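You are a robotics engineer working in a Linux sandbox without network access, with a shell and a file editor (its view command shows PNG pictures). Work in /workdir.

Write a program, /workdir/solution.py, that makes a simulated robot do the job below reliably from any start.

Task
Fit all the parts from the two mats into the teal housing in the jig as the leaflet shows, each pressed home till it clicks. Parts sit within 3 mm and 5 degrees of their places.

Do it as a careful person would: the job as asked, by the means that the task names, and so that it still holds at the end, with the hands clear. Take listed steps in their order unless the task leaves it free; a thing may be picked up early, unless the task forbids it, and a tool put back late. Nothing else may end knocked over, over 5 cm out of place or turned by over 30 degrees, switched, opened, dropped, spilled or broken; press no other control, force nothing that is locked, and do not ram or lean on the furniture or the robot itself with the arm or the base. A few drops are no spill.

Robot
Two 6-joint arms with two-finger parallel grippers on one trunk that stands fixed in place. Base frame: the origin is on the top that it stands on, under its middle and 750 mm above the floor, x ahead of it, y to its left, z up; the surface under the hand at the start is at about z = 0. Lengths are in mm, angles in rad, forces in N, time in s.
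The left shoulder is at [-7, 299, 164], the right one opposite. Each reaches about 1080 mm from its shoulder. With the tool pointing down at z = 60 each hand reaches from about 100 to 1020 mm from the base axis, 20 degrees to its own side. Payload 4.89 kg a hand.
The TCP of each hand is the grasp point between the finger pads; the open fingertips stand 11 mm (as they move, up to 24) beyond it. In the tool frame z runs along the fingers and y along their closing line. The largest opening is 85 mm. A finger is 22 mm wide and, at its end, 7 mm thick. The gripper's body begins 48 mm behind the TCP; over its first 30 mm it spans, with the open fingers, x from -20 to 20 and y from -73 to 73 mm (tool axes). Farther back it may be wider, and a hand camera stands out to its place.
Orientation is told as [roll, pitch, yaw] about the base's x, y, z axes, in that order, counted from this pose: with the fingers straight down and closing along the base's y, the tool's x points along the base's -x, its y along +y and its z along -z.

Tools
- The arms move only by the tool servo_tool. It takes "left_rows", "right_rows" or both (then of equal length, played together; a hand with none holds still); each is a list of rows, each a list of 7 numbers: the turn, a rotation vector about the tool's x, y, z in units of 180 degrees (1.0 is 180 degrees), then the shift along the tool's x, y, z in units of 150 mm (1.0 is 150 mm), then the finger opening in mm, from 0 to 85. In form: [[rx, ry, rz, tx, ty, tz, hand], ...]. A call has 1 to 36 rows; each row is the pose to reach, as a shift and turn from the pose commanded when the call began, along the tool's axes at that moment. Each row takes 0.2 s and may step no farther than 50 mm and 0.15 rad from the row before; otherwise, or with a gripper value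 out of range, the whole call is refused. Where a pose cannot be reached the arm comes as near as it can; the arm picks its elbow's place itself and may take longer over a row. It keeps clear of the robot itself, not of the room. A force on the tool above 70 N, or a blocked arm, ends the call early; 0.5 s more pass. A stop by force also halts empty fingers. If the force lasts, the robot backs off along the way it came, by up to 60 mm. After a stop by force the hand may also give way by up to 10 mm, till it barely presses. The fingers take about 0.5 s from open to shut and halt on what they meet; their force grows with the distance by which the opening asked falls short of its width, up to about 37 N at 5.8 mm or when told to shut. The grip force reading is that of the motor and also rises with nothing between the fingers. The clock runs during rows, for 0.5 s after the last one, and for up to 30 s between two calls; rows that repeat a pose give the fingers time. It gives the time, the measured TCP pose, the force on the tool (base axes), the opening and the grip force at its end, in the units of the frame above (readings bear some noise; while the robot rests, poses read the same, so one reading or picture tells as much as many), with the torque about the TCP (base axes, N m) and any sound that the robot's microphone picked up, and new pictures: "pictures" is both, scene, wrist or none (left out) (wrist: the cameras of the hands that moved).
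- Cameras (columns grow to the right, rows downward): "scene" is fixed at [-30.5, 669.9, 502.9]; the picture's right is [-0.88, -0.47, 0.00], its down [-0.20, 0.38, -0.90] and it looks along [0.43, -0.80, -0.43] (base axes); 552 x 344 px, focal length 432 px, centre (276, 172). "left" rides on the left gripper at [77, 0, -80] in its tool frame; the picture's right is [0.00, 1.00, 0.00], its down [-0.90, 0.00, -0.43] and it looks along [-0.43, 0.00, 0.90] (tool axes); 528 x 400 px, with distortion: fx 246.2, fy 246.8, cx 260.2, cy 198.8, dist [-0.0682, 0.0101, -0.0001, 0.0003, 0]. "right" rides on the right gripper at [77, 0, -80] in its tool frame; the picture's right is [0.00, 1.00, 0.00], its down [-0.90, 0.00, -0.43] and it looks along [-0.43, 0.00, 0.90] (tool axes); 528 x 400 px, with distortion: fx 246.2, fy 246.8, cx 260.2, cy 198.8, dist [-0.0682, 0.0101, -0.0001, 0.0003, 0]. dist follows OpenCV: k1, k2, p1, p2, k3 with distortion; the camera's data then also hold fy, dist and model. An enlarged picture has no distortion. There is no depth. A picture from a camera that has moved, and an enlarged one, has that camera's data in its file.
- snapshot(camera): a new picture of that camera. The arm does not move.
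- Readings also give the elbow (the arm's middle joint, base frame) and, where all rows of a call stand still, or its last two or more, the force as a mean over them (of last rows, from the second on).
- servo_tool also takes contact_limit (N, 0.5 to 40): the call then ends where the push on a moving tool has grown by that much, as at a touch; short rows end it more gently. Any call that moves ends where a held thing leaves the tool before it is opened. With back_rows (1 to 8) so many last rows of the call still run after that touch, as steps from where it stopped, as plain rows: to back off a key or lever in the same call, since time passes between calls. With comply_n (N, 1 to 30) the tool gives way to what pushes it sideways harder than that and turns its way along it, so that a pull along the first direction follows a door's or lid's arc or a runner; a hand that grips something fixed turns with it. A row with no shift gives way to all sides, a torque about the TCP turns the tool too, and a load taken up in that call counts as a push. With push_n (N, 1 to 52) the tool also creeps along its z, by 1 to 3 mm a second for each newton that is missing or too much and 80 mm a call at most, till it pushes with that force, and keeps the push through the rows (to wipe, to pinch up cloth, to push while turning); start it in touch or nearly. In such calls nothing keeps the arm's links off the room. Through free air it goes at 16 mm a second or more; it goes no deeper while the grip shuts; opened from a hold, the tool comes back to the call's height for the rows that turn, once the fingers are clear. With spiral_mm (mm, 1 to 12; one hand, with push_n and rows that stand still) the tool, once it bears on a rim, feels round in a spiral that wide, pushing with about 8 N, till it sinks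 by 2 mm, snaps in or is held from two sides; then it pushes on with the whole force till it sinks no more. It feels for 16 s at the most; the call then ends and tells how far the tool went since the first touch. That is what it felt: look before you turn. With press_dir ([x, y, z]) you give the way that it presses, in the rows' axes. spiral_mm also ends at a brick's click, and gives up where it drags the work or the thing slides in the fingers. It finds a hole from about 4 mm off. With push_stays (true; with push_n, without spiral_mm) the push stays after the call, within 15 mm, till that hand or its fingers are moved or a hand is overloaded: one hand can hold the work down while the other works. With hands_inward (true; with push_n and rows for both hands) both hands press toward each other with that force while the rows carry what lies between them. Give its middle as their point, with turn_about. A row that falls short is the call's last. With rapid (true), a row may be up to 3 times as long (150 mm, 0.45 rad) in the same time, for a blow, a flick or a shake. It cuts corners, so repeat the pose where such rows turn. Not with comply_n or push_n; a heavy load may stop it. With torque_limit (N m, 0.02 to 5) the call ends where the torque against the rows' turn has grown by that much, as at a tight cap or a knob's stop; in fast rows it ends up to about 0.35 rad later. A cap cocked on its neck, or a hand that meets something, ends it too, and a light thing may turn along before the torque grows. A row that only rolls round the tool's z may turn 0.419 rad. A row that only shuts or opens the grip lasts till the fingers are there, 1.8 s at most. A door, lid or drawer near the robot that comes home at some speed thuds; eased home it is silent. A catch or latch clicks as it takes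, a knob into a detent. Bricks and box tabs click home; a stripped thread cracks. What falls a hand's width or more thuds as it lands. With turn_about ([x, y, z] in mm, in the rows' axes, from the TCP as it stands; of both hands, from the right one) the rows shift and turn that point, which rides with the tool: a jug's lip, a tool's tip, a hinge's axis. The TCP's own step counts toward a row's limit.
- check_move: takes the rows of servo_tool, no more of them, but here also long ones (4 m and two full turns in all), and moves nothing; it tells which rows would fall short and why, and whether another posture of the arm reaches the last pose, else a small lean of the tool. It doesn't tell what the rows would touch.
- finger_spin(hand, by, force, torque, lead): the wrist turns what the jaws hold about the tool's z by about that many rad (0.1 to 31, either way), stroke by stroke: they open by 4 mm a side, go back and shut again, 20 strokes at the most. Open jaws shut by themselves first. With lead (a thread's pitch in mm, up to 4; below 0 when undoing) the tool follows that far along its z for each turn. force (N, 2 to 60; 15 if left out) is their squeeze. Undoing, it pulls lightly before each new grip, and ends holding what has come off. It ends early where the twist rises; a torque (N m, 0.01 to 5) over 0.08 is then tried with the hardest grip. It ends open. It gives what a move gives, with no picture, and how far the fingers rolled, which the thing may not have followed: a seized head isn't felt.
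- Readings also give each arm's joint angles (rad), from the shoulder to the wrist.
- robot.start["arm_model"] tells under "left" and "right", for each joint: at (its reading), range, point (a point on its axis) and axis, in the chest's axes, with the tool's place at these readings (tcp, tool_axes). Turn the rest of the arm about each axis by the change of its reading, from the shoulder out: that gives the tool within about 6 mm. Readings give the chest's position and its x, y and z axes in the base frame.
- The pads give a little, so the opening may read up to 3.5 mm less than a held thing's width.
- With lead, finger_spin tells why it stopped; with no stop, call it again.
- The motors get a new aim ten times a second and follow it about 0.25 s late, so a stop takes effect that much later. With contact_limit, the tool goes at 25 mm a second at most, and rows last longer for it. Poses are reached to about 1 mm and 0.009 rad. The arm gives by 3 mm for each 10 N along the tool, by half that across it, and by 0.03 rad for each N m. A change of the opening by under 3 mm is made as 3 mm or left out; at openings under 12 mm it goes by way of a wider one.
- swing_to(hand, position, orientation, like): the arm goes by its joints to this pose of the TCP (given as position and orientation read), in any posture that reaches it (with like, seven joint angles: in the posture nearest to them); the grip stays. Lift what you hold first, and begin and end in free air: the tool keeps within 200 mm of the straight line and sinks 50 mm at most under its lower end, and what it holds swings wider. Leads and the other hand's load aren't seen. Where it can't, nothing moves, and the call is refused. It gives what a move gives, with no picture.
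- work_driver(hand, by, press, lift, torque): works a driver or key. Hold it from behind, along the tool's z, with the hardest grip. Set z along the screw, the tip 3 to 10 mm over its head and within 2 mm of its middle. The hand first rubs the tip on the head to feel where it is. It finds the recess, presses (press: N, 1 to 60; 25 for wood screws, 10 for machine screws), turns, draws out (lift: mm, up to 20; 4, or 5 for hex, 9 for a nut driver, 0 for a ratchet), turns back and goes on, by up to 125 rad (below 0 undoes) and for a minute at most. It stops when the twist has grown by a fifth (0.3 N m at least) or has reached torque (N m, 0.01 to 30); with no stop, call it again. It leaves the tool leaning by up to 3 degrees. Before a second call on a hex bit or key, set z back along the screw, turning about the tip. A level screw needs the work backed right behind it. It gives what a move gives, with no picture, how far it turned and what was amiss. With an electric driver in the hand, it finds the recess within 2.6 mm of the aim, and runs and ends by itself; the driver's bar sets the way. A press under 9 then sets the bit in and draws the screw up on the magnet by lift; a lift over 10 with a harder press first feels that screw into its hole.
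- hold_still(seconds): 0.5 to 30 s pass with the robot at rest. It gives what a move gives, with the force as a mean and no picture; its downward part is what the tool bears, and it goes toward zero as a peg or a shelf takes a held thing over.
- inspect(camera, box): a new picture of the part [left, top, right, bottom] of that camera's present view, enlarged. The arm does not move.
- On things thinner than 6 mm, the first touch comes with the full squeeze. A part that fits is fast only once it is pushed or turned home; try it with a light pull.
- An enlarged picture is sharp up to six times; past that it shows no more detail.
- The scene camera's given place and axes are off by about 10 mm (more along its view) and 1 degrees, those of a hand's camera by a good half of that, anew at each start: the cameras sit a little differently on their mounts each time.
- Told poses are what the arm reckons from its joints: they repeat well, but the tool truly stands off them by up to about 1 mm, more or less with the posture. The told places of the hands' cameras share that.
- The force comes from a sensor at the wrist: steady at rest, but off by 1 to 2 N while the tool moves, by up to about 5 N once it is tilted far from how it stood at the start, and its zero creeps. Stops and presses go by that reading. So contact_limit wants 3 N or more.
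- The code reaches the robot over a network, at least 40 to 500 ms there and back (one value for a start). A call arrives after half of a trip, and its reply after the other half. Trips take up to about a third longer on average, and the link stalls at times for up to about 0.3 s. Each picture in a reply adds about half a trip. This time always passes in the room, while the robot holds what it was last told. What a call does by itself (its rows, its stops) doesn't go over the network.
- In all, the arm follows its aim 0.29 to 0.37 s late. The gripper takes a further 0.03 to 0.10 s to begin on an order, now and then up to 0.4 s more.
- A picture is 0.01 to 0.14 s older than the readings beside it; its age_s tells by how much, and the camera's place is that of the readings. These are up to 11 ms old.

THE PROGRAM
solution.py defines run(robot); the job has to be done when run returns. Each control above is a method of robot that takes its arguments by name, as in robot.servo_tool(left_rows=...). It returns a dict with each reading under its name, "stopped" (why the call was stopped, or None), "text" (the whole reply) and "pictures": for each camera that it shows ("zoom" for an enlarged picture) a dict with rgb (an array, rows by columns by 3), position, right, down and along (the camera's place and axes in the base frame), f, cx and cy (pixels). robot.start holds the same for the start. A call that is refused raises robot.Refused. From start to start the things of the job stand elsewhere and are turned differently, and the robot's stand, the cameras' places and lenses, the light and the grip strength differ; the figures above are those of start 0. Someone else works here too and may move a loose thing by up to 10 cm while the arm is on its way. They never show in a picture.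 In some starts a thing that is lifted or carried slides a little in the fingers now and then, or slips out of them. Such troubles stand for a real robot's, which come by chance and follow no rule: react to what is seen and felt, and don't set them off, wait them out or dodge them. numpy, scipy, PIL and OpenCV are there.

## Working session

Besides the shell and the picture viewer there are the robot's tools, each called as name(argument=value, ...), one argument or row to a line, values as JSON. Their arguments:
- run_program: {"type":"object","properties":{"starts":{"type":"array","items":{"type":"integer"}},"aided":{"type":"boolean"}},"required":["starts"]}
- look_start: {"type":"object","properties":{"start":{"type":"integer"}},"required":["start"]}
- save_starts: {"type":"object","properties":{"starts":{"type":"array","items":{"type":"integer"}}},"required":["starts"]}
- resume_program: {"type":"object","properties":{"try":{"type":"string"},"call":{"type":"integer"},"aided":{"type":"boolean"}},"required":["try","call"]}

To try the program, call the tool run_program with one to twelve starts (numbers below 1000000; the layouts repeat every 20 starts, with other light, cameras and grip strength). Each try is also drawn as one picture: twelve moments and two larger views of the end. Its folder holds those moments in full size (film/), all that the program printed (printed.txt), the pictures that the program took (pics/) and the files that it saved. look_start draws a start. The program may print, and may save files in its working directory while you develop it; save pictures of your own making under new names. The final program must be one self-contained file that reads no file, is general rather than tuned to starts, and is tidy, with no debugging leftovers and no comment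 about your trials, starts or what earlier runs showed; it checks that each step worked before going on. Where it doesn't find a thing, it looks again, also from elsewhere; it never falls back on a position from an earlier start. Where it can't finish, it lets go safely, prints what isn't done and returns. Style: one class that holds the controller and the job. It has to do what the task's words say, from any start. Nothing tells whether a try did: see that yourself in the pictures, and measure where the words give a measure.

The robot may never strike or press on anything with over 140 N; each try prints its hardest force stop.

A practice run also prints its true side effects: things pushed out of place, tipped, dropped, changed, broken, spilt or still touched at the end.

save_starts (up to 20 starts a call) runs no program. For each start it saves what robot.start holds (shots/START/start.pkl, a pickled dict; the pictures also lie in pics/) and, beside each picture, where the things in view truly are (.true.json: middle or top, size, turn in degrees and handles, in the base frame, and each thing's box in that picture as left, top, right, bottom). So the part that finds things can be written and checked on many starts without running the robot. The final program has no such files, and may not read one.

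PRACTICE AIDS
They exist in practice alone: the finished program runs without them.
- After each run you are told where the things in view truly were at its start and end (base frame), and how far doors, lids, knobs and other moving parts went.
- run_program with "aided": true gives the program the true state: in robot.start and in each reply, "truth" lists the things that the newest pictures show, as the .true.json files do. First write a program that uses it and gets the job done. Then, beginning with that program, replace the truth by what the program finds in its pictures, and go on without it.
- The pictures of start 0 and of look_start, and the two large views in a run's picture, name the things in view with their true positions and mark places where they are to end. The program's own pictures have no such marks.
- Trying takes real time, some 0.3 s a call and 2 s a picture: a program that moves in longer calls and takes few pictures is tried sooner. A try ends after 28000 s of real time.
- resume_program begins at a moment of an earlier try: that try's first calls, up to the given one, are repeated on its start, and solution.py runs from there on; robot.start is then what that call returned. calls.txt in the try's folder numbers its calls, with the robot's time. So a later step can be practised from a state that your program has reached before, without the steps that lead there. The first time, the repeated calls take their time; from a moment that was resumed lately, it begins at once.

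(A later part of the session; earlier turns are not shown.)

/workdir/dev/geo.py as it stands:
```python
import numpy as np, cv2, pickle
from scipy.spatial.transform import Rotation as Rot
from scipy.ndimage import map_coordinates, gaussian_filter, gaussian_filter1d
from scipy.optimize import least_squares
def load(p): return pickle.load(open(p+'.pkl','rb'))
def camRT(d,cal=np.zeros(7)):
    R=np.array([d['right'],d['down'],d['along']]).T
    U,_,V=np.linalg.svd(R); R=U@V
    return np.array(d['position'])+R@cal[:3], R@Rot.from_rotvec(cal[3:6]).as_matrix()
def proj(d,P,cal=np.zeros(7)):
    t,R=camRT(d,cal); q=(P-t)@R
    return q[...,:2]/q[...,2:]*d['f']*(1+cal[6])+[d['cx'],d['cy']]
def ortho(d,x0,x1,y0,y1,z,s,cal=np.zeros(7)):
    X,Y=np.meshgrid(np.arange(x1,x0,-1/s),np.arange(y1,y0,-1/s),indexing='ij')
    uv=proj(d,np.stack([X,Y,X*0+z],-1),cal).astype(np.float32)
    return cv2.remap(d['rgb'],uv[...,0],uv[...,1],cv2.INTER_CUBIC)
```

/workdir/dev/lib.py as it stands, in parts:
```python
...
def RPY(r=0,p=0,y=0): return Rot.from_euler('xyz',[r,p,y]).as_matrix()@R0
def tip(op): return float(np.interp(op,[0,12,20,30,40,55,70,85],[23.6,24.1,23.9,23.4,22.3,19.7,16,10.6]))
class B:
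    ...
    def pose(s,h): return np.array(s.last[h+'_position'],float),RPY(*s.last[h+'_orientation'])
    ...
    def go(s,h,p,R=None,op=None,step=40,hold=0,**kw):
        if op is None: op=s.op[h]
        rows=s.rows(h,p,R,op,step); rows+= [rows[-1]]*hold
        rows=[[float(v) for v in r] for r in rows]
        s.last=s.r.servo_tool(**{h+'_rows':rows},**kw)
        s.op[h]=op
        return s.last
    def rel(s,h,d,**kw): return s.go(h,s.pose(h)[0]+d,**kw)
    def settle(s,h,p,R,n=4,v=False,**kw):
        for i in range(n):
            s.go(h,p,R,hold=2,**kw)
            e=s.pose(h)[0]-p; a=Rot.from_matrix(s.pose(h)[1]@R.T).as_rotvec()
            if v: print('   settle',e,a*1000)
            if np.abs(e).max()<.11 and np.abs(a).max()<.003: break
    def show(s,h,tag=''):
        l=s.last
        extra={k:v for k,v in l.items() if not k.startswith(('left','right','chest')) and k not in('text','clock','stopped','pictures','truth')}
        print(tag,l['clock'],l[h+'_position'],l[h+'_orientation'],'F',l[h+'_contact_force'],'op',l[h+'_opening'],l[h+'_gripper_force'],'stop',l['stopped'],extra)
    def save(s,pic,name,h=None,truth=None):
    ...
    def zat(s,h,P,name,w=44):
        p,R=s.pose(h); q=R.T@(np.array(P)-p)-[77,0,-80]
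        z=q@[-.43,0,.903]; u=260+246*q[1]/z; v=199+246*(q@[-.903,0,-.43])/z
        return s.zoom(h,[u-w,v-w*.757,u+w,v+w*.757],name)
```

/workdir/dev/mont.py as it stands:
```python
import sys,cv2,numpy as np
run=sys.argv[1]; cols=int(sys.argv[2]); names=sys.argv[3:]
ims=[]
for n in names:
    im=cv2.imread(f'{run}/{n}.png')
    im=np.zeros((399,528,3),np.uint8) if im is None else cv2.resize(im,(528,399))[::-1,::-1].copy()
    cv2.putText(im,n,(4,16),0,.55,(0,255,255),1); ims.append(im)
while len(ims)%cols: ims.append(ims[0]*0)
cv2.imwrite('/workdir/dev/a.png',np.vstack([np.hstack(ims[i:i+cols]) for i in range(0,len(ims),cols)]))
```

View /workdir/dev/b.png

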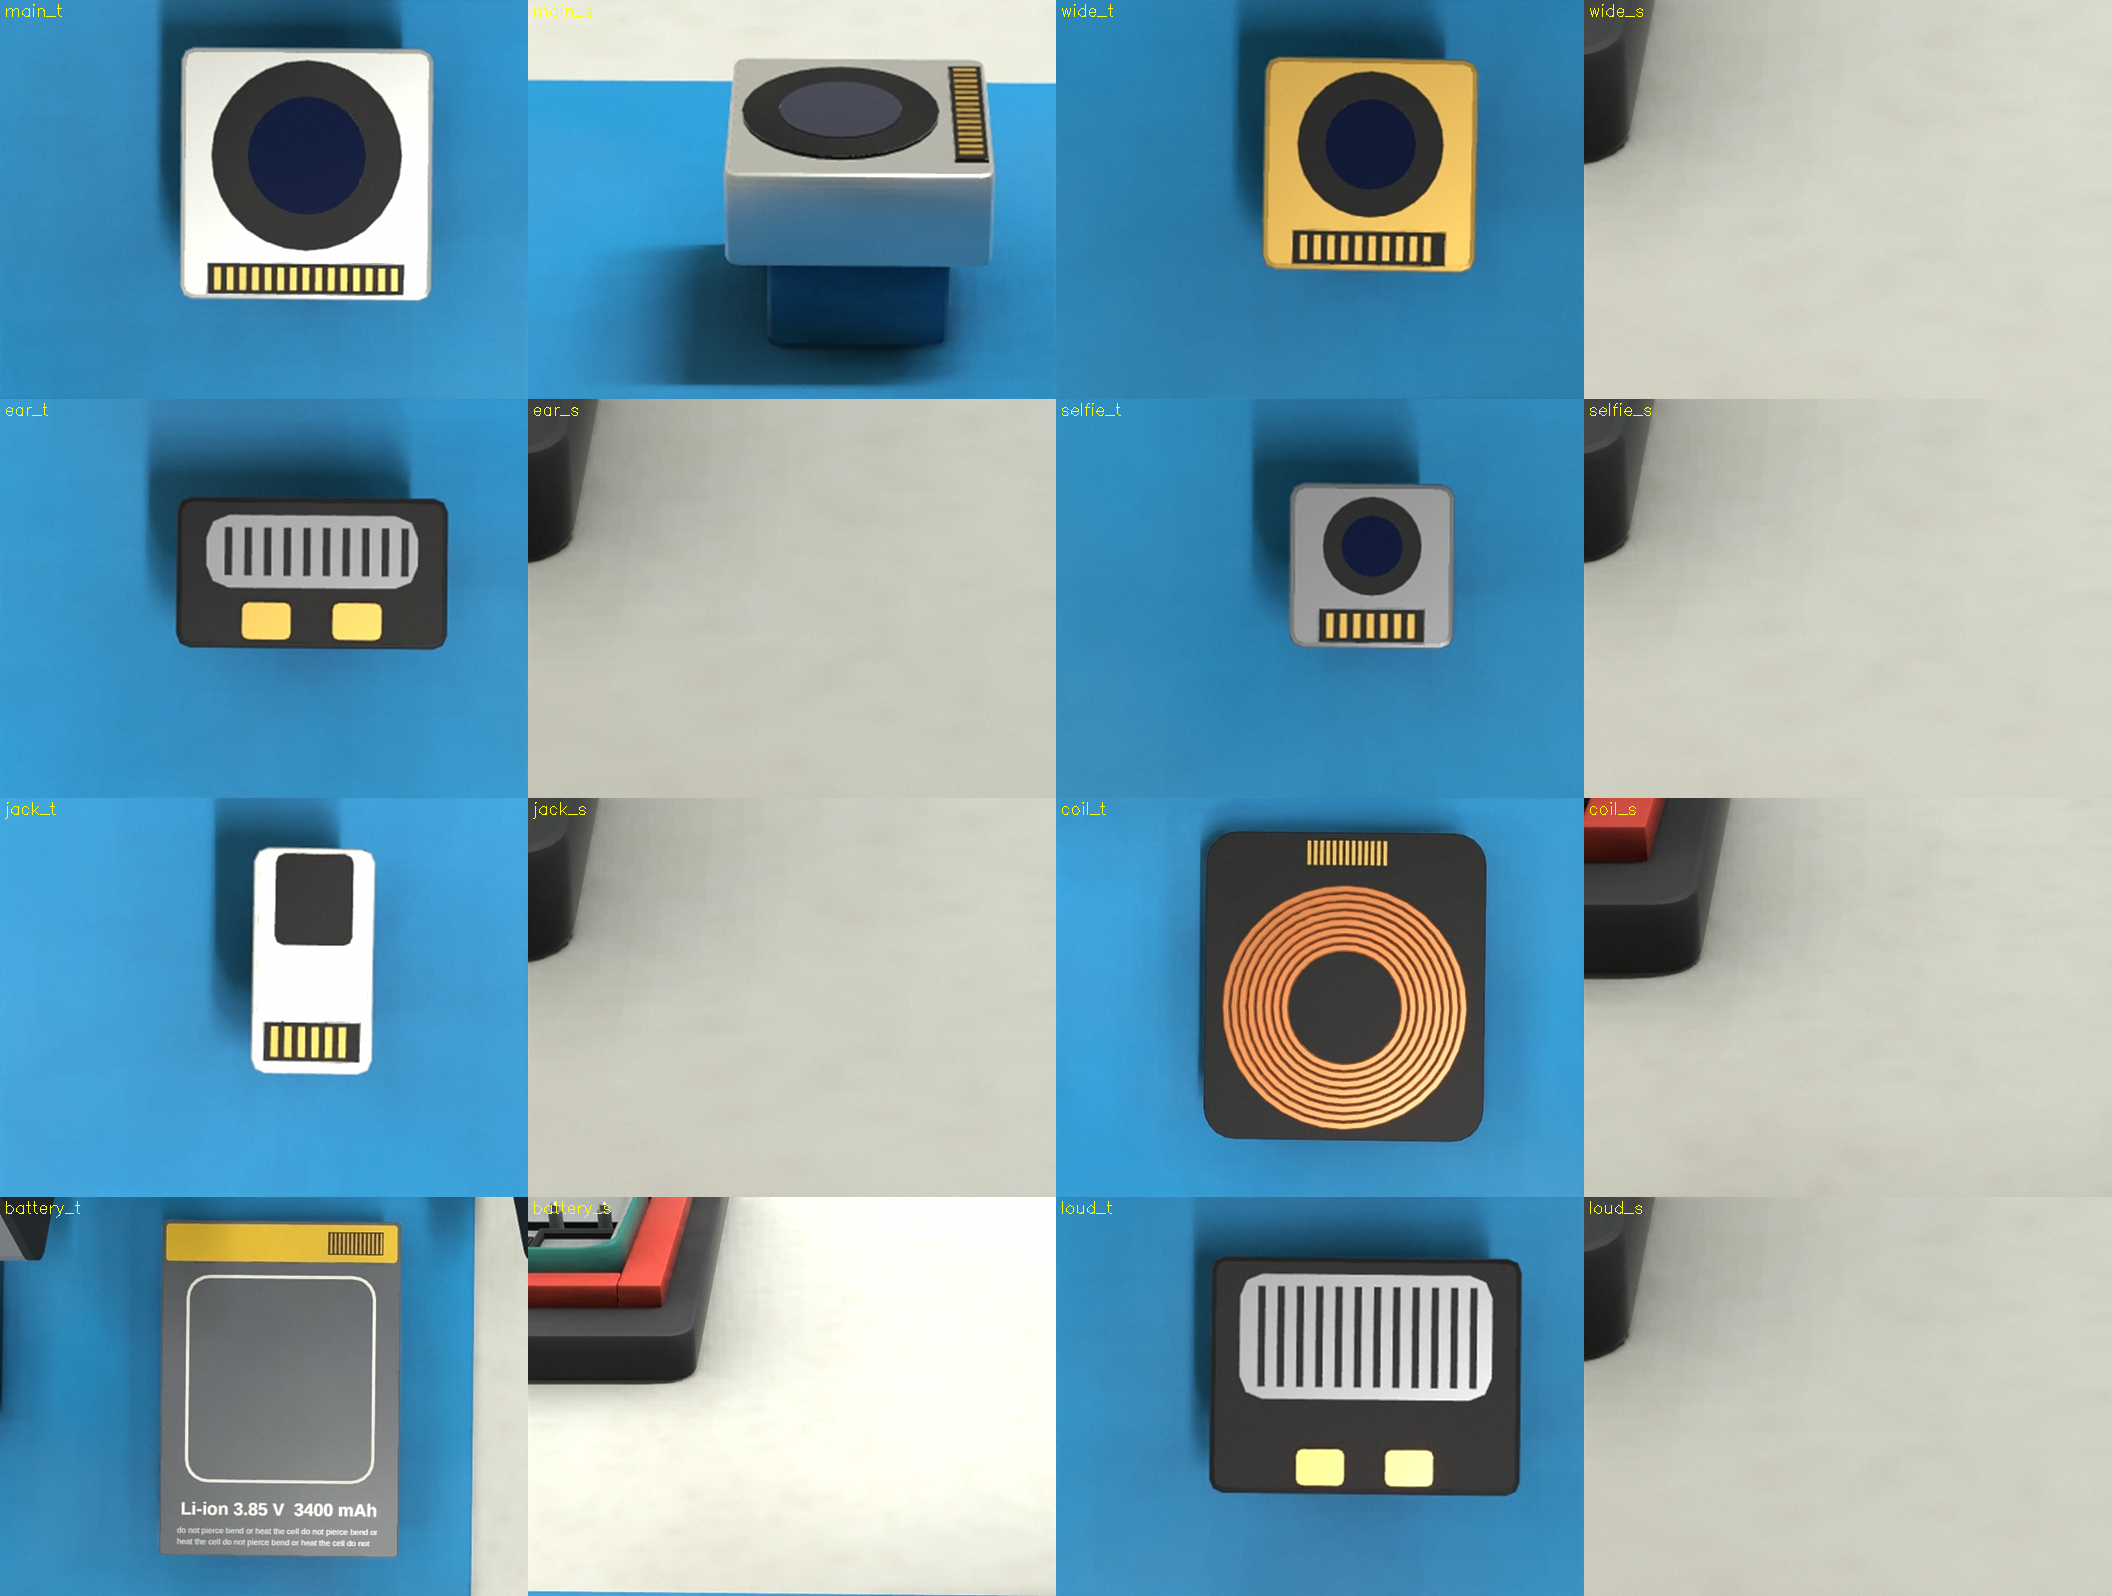

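View /workdir/dev/a.png

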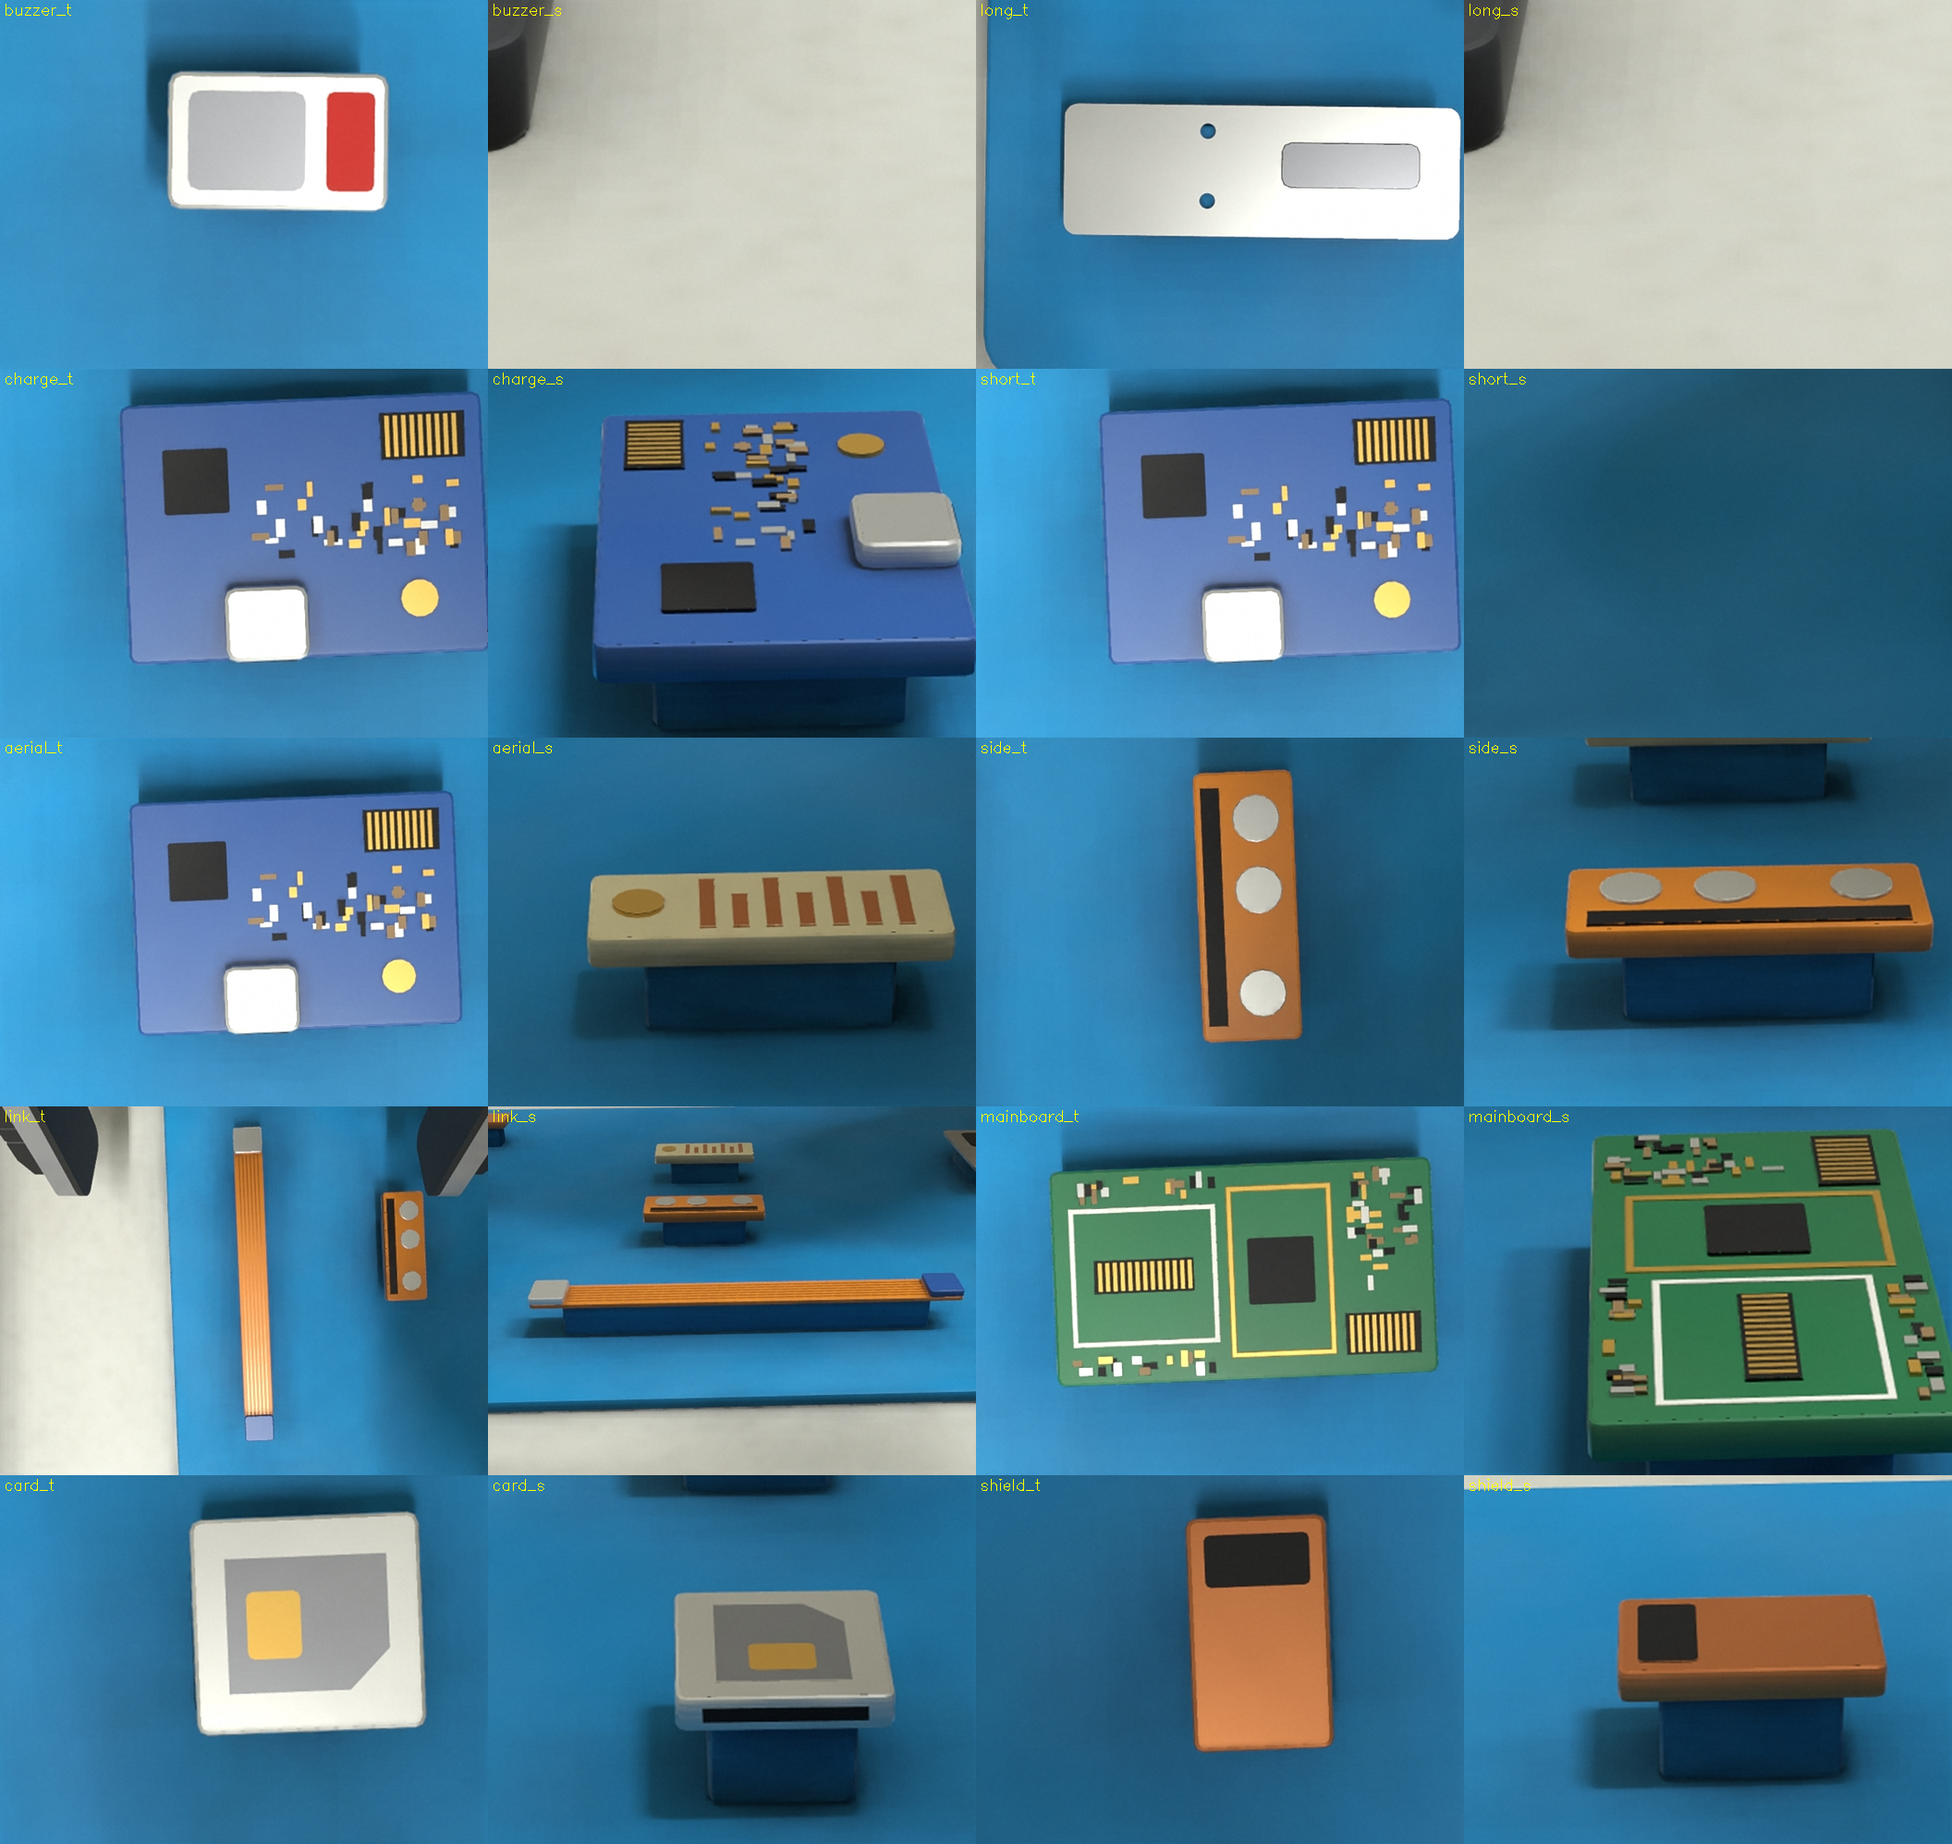

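```bash
cd /workdir; cat > dev/sil.py <<'E'
import sys; sys.path.insert(0,'dev')
from geo import *
np.set_printoptions(precision=2,suppress=True,linewidth=150)
cal=np.load('dev/fit2.npy')[:7]
P={'main':(362,87,18,18,7),'wide':(362,141,14,14,6),'ear':(363,193,10,18,5),'selfie':(363,241,11,11,5),'jack':(285,244,15,8,5),'coil':(285,182,44,40,1.5),'battery':(274,98,73,52,6),'loud':(178,89,16,21,5),'buzzer':(178,145,10,16,4.6),'long':(179,226,21,62,1),
'charge':(198,-237,28,39,3.3),'side':(304,-264,34,12,3),'link':(292,-217,99,9,1),'mainboard':(388,-229,26,46,3.3),'card':(391,-296,16,17,3),'shield':(393,-350,20,12,3)}
for n,(x,y,sx,sy,h) in P.items():
    d=load(f'runs/008_start0/{n}_t'); s=16; m_=4
    im=ortho(d,x-sx/2-m_,x+sx/2+m_,y-sy/2-m_,y+sy/2+m_,11.2+h,s,cal).astype(float)
    m=((im[...,0]>im[...,2]*.42)&(im.sum(2)>0)).astype(np.uint8); m=cv2.morphologyEx(m,cv2.MORPH_OPEN,np.ones((5,5)))
    cs=cv2.findContours(m,cv2.RETR_EXTERNAL,cv2.CHAIN_APPROX_NONE)[0]; cc=max(cs,key=cv2.contourArea)
    (u,v),(a,b),an=cv2.minAreaRect(cc)
    print(n,np.array([x+sx/2+m_-v/s,y+sy/2+m_-u/s,a/s,b/s,an]), camRT(d,cal)[0])
E
python3 dev/sil.py
```

```text
main [360.55  87.57  18.19  18.16   0.52] [359.78  89.08 161.46]
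wide [361.02 141.47  14.24  14.24   0.6 ] [358.61 142.34 160.66]
ear [361.33 193.31  18.11  10.08   0.8 ] [360.58 194.89 160.76]
selfie [361.99 241.15  11.12  11.1    0.76] [359.73 242.47 161.36]
jack [284.15 243.89   8.24  15.21   0.59] [282.55 245.58 160.95]
coil [283.39 182.2   40.27  44.23   0.63] [282.66 183.55 159.97]
battery [272.46  98.24  52.22  73.15   0.69] [270.93 100.07 160.96]
loud [176.37  89.75  21.12  16.17   0.6 ] [175.03  91.07 160.66]
buzzer [177.1  145.35  16.13  10.14   0.56] [175.7  145.66 161.17]
long [177.92 223.29  62.89  21.24   0.79] [176.14 228.17 160.86]
charge [ 196.89 -236.54   28.09   38.66   87.74] [ 194.74 -231.94  160.36]
side [ 302.55 -264.15   34.47   12.98   87.65] [ 300.63 -262.43  161.56]
link [ 290.7  -216.67  100.67   10.23   87.66] [ 288.63 -215.43  159.96]
mainboard [ 387.2  -228.45   26.13   46.23   87.6 ] [ 385.87 -226.71  160.85]
card [ 390.17 -296.52   16.21   17.21   87.55] [ 387.84 -294.47  160.47]
shield [ 392.32 -350.62   20.19   12.23   87.61] [ 390.75 -348.1   160.85]
```

```bash
cd /workdir; python3 - <<'E'
s=open('dev/lib.py').read()
a=s.index('    def settle'); b=s.index('    def show')
s=s[:a]+'''    def fine(s,h,p,R,tol=.13,ztol=.35):
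        p=np.array(p,float); s.go(h,p,R,hold=1); rng=np.random.default_rng(1)
        for i in range(80):
            q,Q=s.pose(h); e=q-p; a=Rot.from_matrix(Q.T@R).as_rotvec()
            if np.abs(e[:2]).max()<tol and abs(e[2])<ztol and np.abs(a).max()<.0055: break
            d=Q.T@(-e)*(.25 if np.abs(e).max()<.7 else .7); a=a*.4*(np.abs(a)>.005)
            w=Q.T@np.r_[rng.uniform(-1.5,1.5,2),rng.uniform(1,3)]
            rows=[[*(a/np.pi),*((d+w)/150),s.op[h]],[*(a/np.pi),*(d/150),s.op[h]]]
            s.last=s.r.servo_tool(**{h+'_rows':[[float(v) for v in r] for r in rows]})
        print('   fine',i,e,a*1000)
'''+s[b:]
s=s.replace("'stop',l['stopped'],extra)","'stop',(l['stopped'] or '')[:60],{k:v for k,v in extra.items() if not k.startswith('stopped')})")
open('dev/lib.py','w').write(s)
E
cat dev/lib.py > solution.py; cat >> solution.py <<'E'
def run(robot):
    b=B(robot); h='left'
    H=np.array([307,-70.])
    def truth(r,n):
        print('    truth',[(t['centre'],t['yaw'],t['tilt'],t['foot_top_z']) for t in r.get('truth',[]) if t['name'].startswith(n)])
    def top(D,name,tag,w):
        b.go(h,[D[0],D[1]-77,70],RPY(0,0,-np.pi/2),hold=1); truth(b.zat(h,[*D,18],name[:4]+tag,w),name)
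    def do(name,src,h_,w,dst,yaw,g,ztip,pR,poff):
        print('=====',name)
        R=RPY(0,0,yaw-.011); topz=11+h_; zw=max(36,w*1.25+10)
        b.go(h,[*src,80],R,op=min(85,w+8))
        b.fine(h,[*src,topz-g+tip(w)],R)
        b.rel(h,0,op=max(w-6,0),hold=5); b.show(h,'grip')
        b.zat(h,[*src,topz],name[:4]+'_1',zw)
        b.rel(h,[0,0,40]); R=RPY(0,0,yaw); D=H+dst
        b.go(h,[*D,70],R)
        b.fine(h,[*D,ztip+tip(w)],R); b.show(h,'down')
        truth(b.zat(h,[*D,18],name[:4]+'_2',zw),name)
        b.rel(h,0,op=w+3.5,hold=4); b.show(h,'open')
        b.rel(h,[0,0,25],step=5)
        top(D,name,'_3',zw)
        T=np.array([*(D+poff),27])-pR@[0,0,23.6]
        b.go(h,T+[0,0,15],pR,op=0,hold=2); b.go(h,T)
        b.rel(h,[0,0,-14],step=1,contact_limit=3); b.show(h,'touch')
        for k in range(5):
            b.rel(h,[0,0,-2.],step=1,hold=1); b.show(h,'  push')
            if 'heard' in b.last: break
        ok='heard' in b.last
        b.rel(h,[0,0,30])
        top(D,name,'_4',zw)
        if not ok:
            b.go(h,T+[0,0,15],pR); b.go(h,T)
            b.rel(h,[0,0,-14],step=1,contact_limit=3); b.show(h,'touch')
            b.rel(h,0,hold=2,push_n=22,spiral_mm=2); b.show(h,'spiral'); print(b.last['text'][-400:])
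            b.rel(h,[0,0,35])
            top(D,name,'_5',zw)
    b.go(h,[380,100,200],RPY(0,0,-np.pi/2)); Q=RPY(0,0,-np.pi/2); A=np.array
    do('wide',[361.02,141.47],6,14,A([46,23]),-np.pi/2,2.5,17.8,Q,A([0,0]))
    do('buzzer',[177.1,145.35],4.6,10,A([-52.4,25]),-np.pi/2,2,16.9,Q,A([0,-1]))
    do('main c',[360.55,87.57],7,18,A([67,24]),-np.pi/2,2.5,20.7,Q,A([-1,-3]))
    do('battery',[272.46,98.24],6,73,A([-7.5,8]),-np.pi/2,2.5,18.2,Q,A([0,0]))
    do('charging coil',[283.39,182.2],1.5,44,A([-4,8]),-np.pi/2,1.5,20,Q,A([0,0]))
E
```

```text
(no output)
```

run_program(
  starts=[0],
  aided=true,
)

```text
start 0: the program ran to its end; ended at 536 s after 407 calls; force stops 0; side effects: none; picture: runs/009_start0/film.png
truly, at the start (base frame, mm): main camera middle [362.0, 87.0, 15.0], turned -91.0 degrees; wide-angle camera middle [362.0, 141.0, 14.0], turned -91.0 degrees; earpiece speaker middle [363.0, 193.0, 14.0], turned -91.0 degrees; selfie camera middle [363.0, 241.0, 14.0], turned -91.0 degrees; headphone socket middle [285.0, 244.0, 14.0], turned -91.0 degrees; mainboard middle [388.0, -229.0, 13.0], turned -88.0 degrees; battery pack middle [274.0, 98.0, 14.0], turned -91.0 degrees; side key module middle [304.0, -264.0, 13.0], turned -88.0 degrees; aerial module middle [306.0, -312.0, 13.0], turned -88.0 degrees; buzzer motor middle [178.0, 145.0, 13.0], turned -91.0 degrees; loudspeaker middle [178.0, 89.0, 14.0], turned -91.0 degrees; charging board middle [198.0, -237.0, 14.0], turned -88.0 degrees; card reader middle [391.0, -296.0, 12.0], turned -88.0 degrees; shield can middle [393.0, -350.0, 12.0], turned -88.0 degrees; charging coil middle [285.0, 182.0, 12.0], turned -91.0 degrees; link board middle [292.0, -217.0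, 12.0], turned -88.0 degrees
truly, at the end (base frame, mm): main camera middle [375.0, -46.0, 15.0], turned -90.0 degrees; wide-angle camera middle [354.0, -46.0, 15.0], turned -90.0 degrees; earpiece speaker middle [363.0, 193.0, 14.0], turned -91.0 degrees; selfie camera middle [363.0, 241.0, 14.0], turned -91.0 degrees; headphone socket middle [285.0, 244.0, 14.0], turned -91.0 degrees; mainboard middle [388.0, -229.0, 13.0], turned -88.0 degrees; battery pack middle [271.0, 98.0, 14.0], turned -91.0 degrees; side key module middle [304.0, -264.0, 13.0], turned -88.0 degrees; aerial module middle [306.0, -312.0, 13.0], turned -88.0 degrees; loudspeaker middle [177.0, 89.0, 14.0], turned -91.0 degrees; charging board middle [198.0, -237.0, 14.0], turned -88.0 degrees; card reader middle [391.0, -296.0, 12.0], turned -88.0 degrees; shield can middle [393.0, -350.0, 12.0], turned -88.0 degrees; charging coil middle [286.0, 182.0, 12.0], turned -91.0 degrees; link board middle [292.0, -217.0, 12.0], turned -88.0 degrees; short cover plate middle [208.0, -318.0, 12.0], turned -88.0 degrees
ral 446.3 [298.3, -61.6, 35.0] [0.0, -0.003, -1.581] F [-0.8, -3.7, 6.9] op 0.0 26.7 stop  {'the left tool went since the first touch': [-1.7, 1.1, 0.0]}
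 [-0.16, 0.09, -0.03]
right_opening: 85.2
right_gripper_force: 0.0
right_joint angles: [-0.438, -0.131, 0.0, 1.721, 1.59, 1.571, -0.44]
right_elbow: [13.1, -390.0, 585.0]
left joints allow a turn about the tool's z of: [2.269, -3.665]
the left tool went since the first touch: [-1.7, 1.1, 0.0]
chest position: [-0.0, -0.0, 164.0]
chest axes: [[1.0, 0.0, 0.0001], [0.0, 1.0, 0.0], [-0.0001, 0.0, 1.0]]
    truth [([271.0, 98.0, 14.0], -91.0, 0, [11.0, 17.0])]
===== charging coil
   fine 17 [ 0.01  0.1  -0.21] [ 0.  -2.  -1.2]
grip 474.9 [283.9, 181.9, 34.8] [0.002, 0.0, -1.583] F [1.1, -0.8, 7.0] op 36.4 1.3 stop  {}
   fine 8 [ 0.    0.   -0.01] [-2.  -3.  -3.2]
down 489.4 [303.0, -62.0, 41.6] [-0.002, 0.003, -1.574] F [-0.5, -0.7, 0.2] op 39.1 0.2 stop  {}
    truth [([286.0, 182.0, 12.0], -91.0, 0, [11.0, 13.0])]
open 491.7 [302.9, -62.1, 41.5] [-0.002, 0.003, -1.574] F [-0.3, -0.5, 0.3] op 48.0 0.1 stop  {}
    truth [([286.0, 182.0, 12.0], -91.0, 0, [11.0, 13.0])]
touch 501.2 [303.3, -61.6, 37.1] [0.004, -0.005, -1.574] F [-0.6, -0.5, 0.1] op 0.0 21.3 stop  {}
  push 502.5 [303.3, -61.6, 35.0] [0.003, -0.005, -1.573] F [-0.5, -1.2, 1.3] op 0.0 27.2 stop  {}
  push 503.9 [303.4, -61.7, 34.9] [0.003, -0.005, -1.573] F [-1.0, 0.3, 5.7] op 0.0 26.7 stop  {}
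  push 505.2 [303.5, -61.8, 34.7] [0.005, -0.005, -1.573] F [-1.9, 1.3, 10.8] op 0.0 26.8 stop  {}
  push 506.6 [303.6, -61.9, 34.6] [0.007, -0.007, -1.574] F [-1.7, -0.5, 15.1] op 0.0 26.3 stop  {}
  push 508.0 [303.7, -62.0, 34.5] [0.007, -0.007, -1.574] F [-1.9, 0.3, 17.6] op 0.0 27.6 stop  {}
    truth [([286.0, 182.0, 12.0], -91.0, 0, [11.0, 13.0])]
touch 516.3 [303.6, -62.6, 36.5] [0.0, -0.002, -1.573] F [-0.1, -0.9, 0.4] op 0.0 20.9 stop  {}
spiral 533.6 [304.5, -61.1, 34.9] [-0.002, -0.005, -1.585] F [-4.9, -0.3, 9.9] op 0.0 27.1 stop  {'the left tool went since the first touch': [1.0, 1.7, 0.0]}
: [-0.12, 0.05, -0.04]
right_opening: 85.2
right_gripper_force: 0.0
right_joint angles: [-0.438, -0.131, 0.0, 1.721, 1.59, 1.571, -0.44]
right_elbow: [13.1, -390.0, 585.0]
left joints allow a turn about the tool's z of: [2.269, -3.665]
the left tool went since the first touch: [1.0, 1.7, 0.0]
chest position: [-0.0, -0.0, 164.0]
chest axes: [[1.0, 0.0, 0.0001], [0.0, 1.0, 0.0], [-0.0001, 0.0, 1.0]]
    truth [([286.0, 182.0, 12.0], -91.0, 0, [11.0, 13.0])]
```

```bash
cd /workdir; cat runs/009_start0/printed.txt | sed 's/  */ /g' | grep -vE "^(left_|right_|chest)"| cut -c1-200; python3 dev/mont.py runs/009_start0 5 {wide,buzz,main,batt,char}_{1,2,3,4,5}
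```

```text
===== wide
 fine 46 [-0.12 0.03 0.25] [-0. -3. 2.8]
grip 62.0 [360.9, 141.4, 38.9] [0.0, 0.003, -1.579] F [-0.5, -0.4, 0.4] op 13.9 32.2 stop {}
 fine 8 [ 0.1 0.1 -0.25] [-2. -0. -0.2]
down 75.7 [353.1, -46.9, 41.6] [-0.002, 0.0, -1.571] F [-0.4, 1.0, 0.1] op 13.9 32.8 stop {}
 truth [([353.0, -47.0, 18.0], -90.0, 0, [15.0, 21.0])]
open 77.9 [353.0, -47.2, 41.8] [0.0, -0.002, -1.571] F [0.1, -0.4, 0.1] op 18.0 0.0 stop {}
 truth [([354.0, -46.0, 16.0], -90.0, 0, [13.0, 19.0])]
touch 86.5 [353.1, -47.3, 42.9] [0.0, -0.002, -1.571] F [-0.5, 0.0, 1.1] op 0.0 26.9 stop stopped in row 10 (left hand): the force on the tool changed {}
 push 87.8 [353.3, -47.5, 42.6] [0.0, -0.002, -1.571] F [-0.9, 0.0, 5.6] op 0.0 27.1 stop {}
 push 89.2 [353.4, -47.6, 42.4] [0.0, -0.002, -1.571] F [-2.3, 1.9, 10.2] op 0.0 27.1 stop {}
 push 90.5 [353.1, -47.5, 41.4] [0.0, -0.002, -1.571] F [-3.1, 1.9, 12.9] op 0.0 26.5 stop {'heard': 'snap'}
 truth [([354.0, -46.0, 15.0], -90.0, 0, [12.0, 18.0])]
===== buzzer
 fine 9 [0. 0.05 0.08] [0. 2. 1.8]
grip 109.7 [177.1, 145.4, 37.7] [0.0, -0.002, -1.58] F [-0.7, -0.1, -0.2] op 10.0 31.6 stop {}
 fine 32 [-0.1 -0.1 0.08] [ 0. 0. -2.2]
down 156.0 [254.5, -45.1, 41.0] [0.0, 0.0, -1.573] F [-0.8, -0.1, 2.1] op 0.0 1.1 stop {}
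 truth [([255.0, -45.0, 15.0], -90.0, 0, [13.0, 17.0])]
open 158.3 [254.5, -44.7, 39.9] [0.0, 0.0, -1.573] F [-0.6, 0.1, -0.1] op 13.9 0.1 stop {}
 truth [([255.0, -45.0, 15.0], -91.0, 0, [13.0, 17.0])]
touch 167.6 [254.5, -45.6, 40.9] [-0.002, 0.0, -1.573] F [-0.8, -0.2, 1.0] op 0.0 27.2 stop stopped in row 12 (left hand): the force on the tool changed {}
 push 168.9 [254.5, -45.8, 40.7] [0.0, 0.0, -1.573] F [-1.3, 1.2, 5.7] op 0.0 26.8 stop {}
 push 170.3 [254.6, -46.0, 40.4] [0.0, 0.001, -1.571] F [-2.4, 1.7, 10.6] op 0.0 27.3 stop {}
 push 171.8 [254.7, -46.4, 40.1] [0.0, 0.001, -1.571] F [-2.6, 2.2, 13.0] op 0.0 26.7 stop {}
 push 173.4 [254.8, -45.9, 39.2] [0.0, 0.001, -1.573] F [-3.7, 3.9, 15.9] op 0.0 27.3 stop {'heard': 'snap'}
 truth [([255.0, -45.0, 14.0], -91.0, 0, [12.0, 16.0])]
===== main c
 fine 79 [-0.15 -0.27 -0.15] [-0. -0. 0.]
grip 274.6 [360.6, 87.3, 39.0] [-0.003, 0.003, -1.581] F [-0.2, -0.6, -0.4] op 18.0 31.9 stop {}
 fine 10 [-0.1 -0.1 -0.15] [ 4. 2. -0.2]
down 290.5 [373.9, -46.1, 44.5] [0.004, -0.002, -1.571] F [-0.5, 0.0, -0.1] op 18.0 31.8 stop {}
 truth [([374.0, -46.0, 20.0], -90.0, 1, [16.0, 24.0])]
open 292.6 [373.8, -46.1, 44.5] [0.004, -0.002, -1.571] F [-0.3, 0.0, 0.2] op 22.1 0.0 stop {}
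 truth [([376.0, -46.0, 17.0], -90.0, 0, [13.0, 20.0])]
touch 301.1 [373.1, -48.7, 43.5] [0.002, 0.0, -1.571] F [-0.7, 0.4, 0.7] op 0.0 26.4 stop stopped in row 10 (left hand): the force on the tool changed {}
 push 302.5 [373.3, -48.9, 43.3] [0.003, 0.0, -1.571] F [-1.2, 0.2, 4.9] op 0.0 26.9 stop {}
 push 303.9 [373.3, -49.0, 43.1] [0.003, 0.0, -1.571] F [-2.5, 1.6, 10.4] op 0.0 26.9 stop {}
 push 305.2 [373.2, -49.1, 42.9] [0.003, 0.0, -1.572] F [-4.1, 2.8, 15.5] op 0.0 26.3 stop {}
 push 306.6 [373.1, -48.9, 42.4] [0.003, 0.002, -1.571] F [-3.8, 3.8, 18.0] op 0.0 26.5 stop {'heard': 'snap'}
 truth [([375.0, -46.0, 15.0], -90.0, 0, [12.0, 19.0])]
===== battery
 fine 54 [-0.06 -0.04 -0.02] [-0. -2. 0.8]
grip 377.8 [273.8, 97.7, 32.2] [-0.01, -0.002, -1.58] F [2.1, -0.4, 7.0] op 68.0 3.6 stop {}
 fine 17 [0.1 0. 0.28] [-4. 4. -0.21]
down 401.9 [299.6, -62.0, 33.4] [-0.004, -0.004, -1.571] F [-0.2, -0.6, -0.6] op 67.2 0.1 stop {}
 truth [([271.0, 98.0, 14.0], -91.0, 0, [11.0, 17.0])]
open 404.1 [299.6, -62.0, 33.4] [-0.004, -0.004, -1.571] F [-0.3, -0.4, -0.4] op 77.2 0.0 stop {}
 truth [([271.0, 98.0, 14.0], -91.0, 0, [11.0, 17.0])]
touch 413.6 [300.0, -62.4, 36.0] [-0.002, -0.007, -1.571] F [-0.4, -0.1, 0.7] op 0.0 30.1 stop {}
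 push 415.0 [299.9, -62.5, 35.0] [0.0, -0.007, -1.571] F [-0.7, 0.5, 3.5] op 0.0 26.9 stop {}
 push 416.3 [299.9, -62.5, 34.9] [0.0, -0.007, -1.571] F [-1.5, 1.2, 8.1] op 0.0 27.2 stop {}
 push 417.7 [299.9, -62.5, 34.8] [0.0, -0.005, -1.571] F [-2.4, 2.7, 13.4] op 0.0 26.8 stop {}
 push 419.1 [299.9, -62.5, 34.6] [0.0, -0.005, -1.571] F [-3.6, 4.1, 18.1] op 0.0 26.3 stop {}
 push 420.4 [299.9, -62.6, 34.6] [0.0, -0.005, -1.571] F [-3.9, 4.6, 21.0] op 0.0 26.9 stop {}
 truth [([271.0, 98.0, 14.0], -91.0, 0, [11.0, 17.0])]
touch 428.9 [300.2, -62.5, 36.5] [-0.005, 0.0, -1.571] F [-0.5, -0.5, 1.0] op 0.0 29.8 stop {}
spiral 446.3 [298.3, -61.6, 35.0] [0.0, -0.003, -1.581] F [-0.8, -3.7, 6.9] op 0.0 26.7 stop {'the left tool went since the first touch': [-1.7, 1.1, 0.0]}
 [-0.16, 0.09, -0.03]
left joints allow a turn about the tool's z of: [2.269, -3.665]
the left tool went since the first touch: [-1.7, 1.1, 0.0]
 truth [([271.0, 98.0, 14.0], -91.0, 0, [11.0, 17.0])]
===== charging coil
 fine 17 [ 0.01 0.1 -0.21] [ 0. -2. -1.2]
grip 474.9 [283.9, 181.9, 34.8] [0.002, 0.0, -1.583] F [1.1, -0.8, 7.0] op 36.4 1.3 stop {}
 fine 8 [ 0. 0. -0.01] [-2. -3. -3.2]
down 489.4 [303.0, -62.0, 41.6] [-0.002, 0.003, -1.574] F [-0.5, -0.7, 0.2] op 39.1 0.2 stop {}
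 truth [([286.0, 182.0, 12.0], -91.0, 0, [11.0, 13.0])]
open 491.7 [302.9, -62.1, 41.5] [-0.002, 0.003, -1.574] F [-0.3, -0.5, 0.3] op 48.0 0.1 stop {}
 truth [([286.0, 182.0, 12.0], -91.0, 0, [11.0, 13.0])]
touch 501.2 [303.3, -61.6, 37.1] [0.004, -0.005, -1.574] F [-0.6, -0.5, 0.1] op 0.0 21.3 stop {}
 push 502.5 [303.3, -61.6, 35.0] [0.003, -0.005, -1.573] F [-0.5, -1.2, 1.3] op 0.0 27.2 stop {}
 push 503.9 [303.4, -61.7, 34.9] [0.003, -0.005, -1.573] F [-1.0, 0.3, 5.7] op 0.0 26.7 stop {}
 push 505.2 [303.5, -61.8, 34.7] [0.005, -0.005, -1.573] F [-1.9, 1.3, 10.8] op 0.0 26.8 stop {}
 push 506.6 [303.6, -61.9, 34.6] [0.007, -0.007, -1.574] F [-1.7, -0.5, 15.1] op 0.0 26.3 stop {}
 push 508.0 [303.7, -62.0, 34.5] [0.007, -0.007, -1.574] F [-1.9, 0.3, 17.6] op 0.0 27.6 stop {}
 truth [([286.0, 182.0, 12.0], -91.0, 0, [11.0, 13.0])]
touch 516.3 [303.6, -62.6, 36.5] [0.0, -0.002, -1.573] F [-0.1, -0.9, 0.4] op 0.0 20.9 stop {}
spiral 533.6 [304.5, -61.1, 34.9] [-0.002, -0.005, -1.585] F [-4.9, -0.3, 9.9] op 0.0 27.1 stop {'the left tool went since the first touch': [1.0, 1.7, 0.0]}
: [-0.12, 0.05, -0.04]
left joints allow a turn about the tool's z of: [2.269, -3.665]
the left tool went since the first touch: [1.0, 1.7, 0.0]
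 truth [([286.0, 182.0, 12.0], -91.0, 0, [11.0, 13.0])][ WARN:0@0.035] global loadsave.cpp:275 findDecoder imread_('runs/009_start0/wide_5.png'): can't open/read file: check file path/integrity
[ WARN:0@0.058] global loadsave.cpp:275 findDecoder imread_('runs/009_start0/buzz_5.png'): can't open/read file: check file path/integrity
[ WARN:0@0.081] global loadsave.cpp:275 findDecoder imread_('runs/009_start0/main_5.png'): can't open/read file: check file path/integrity
```

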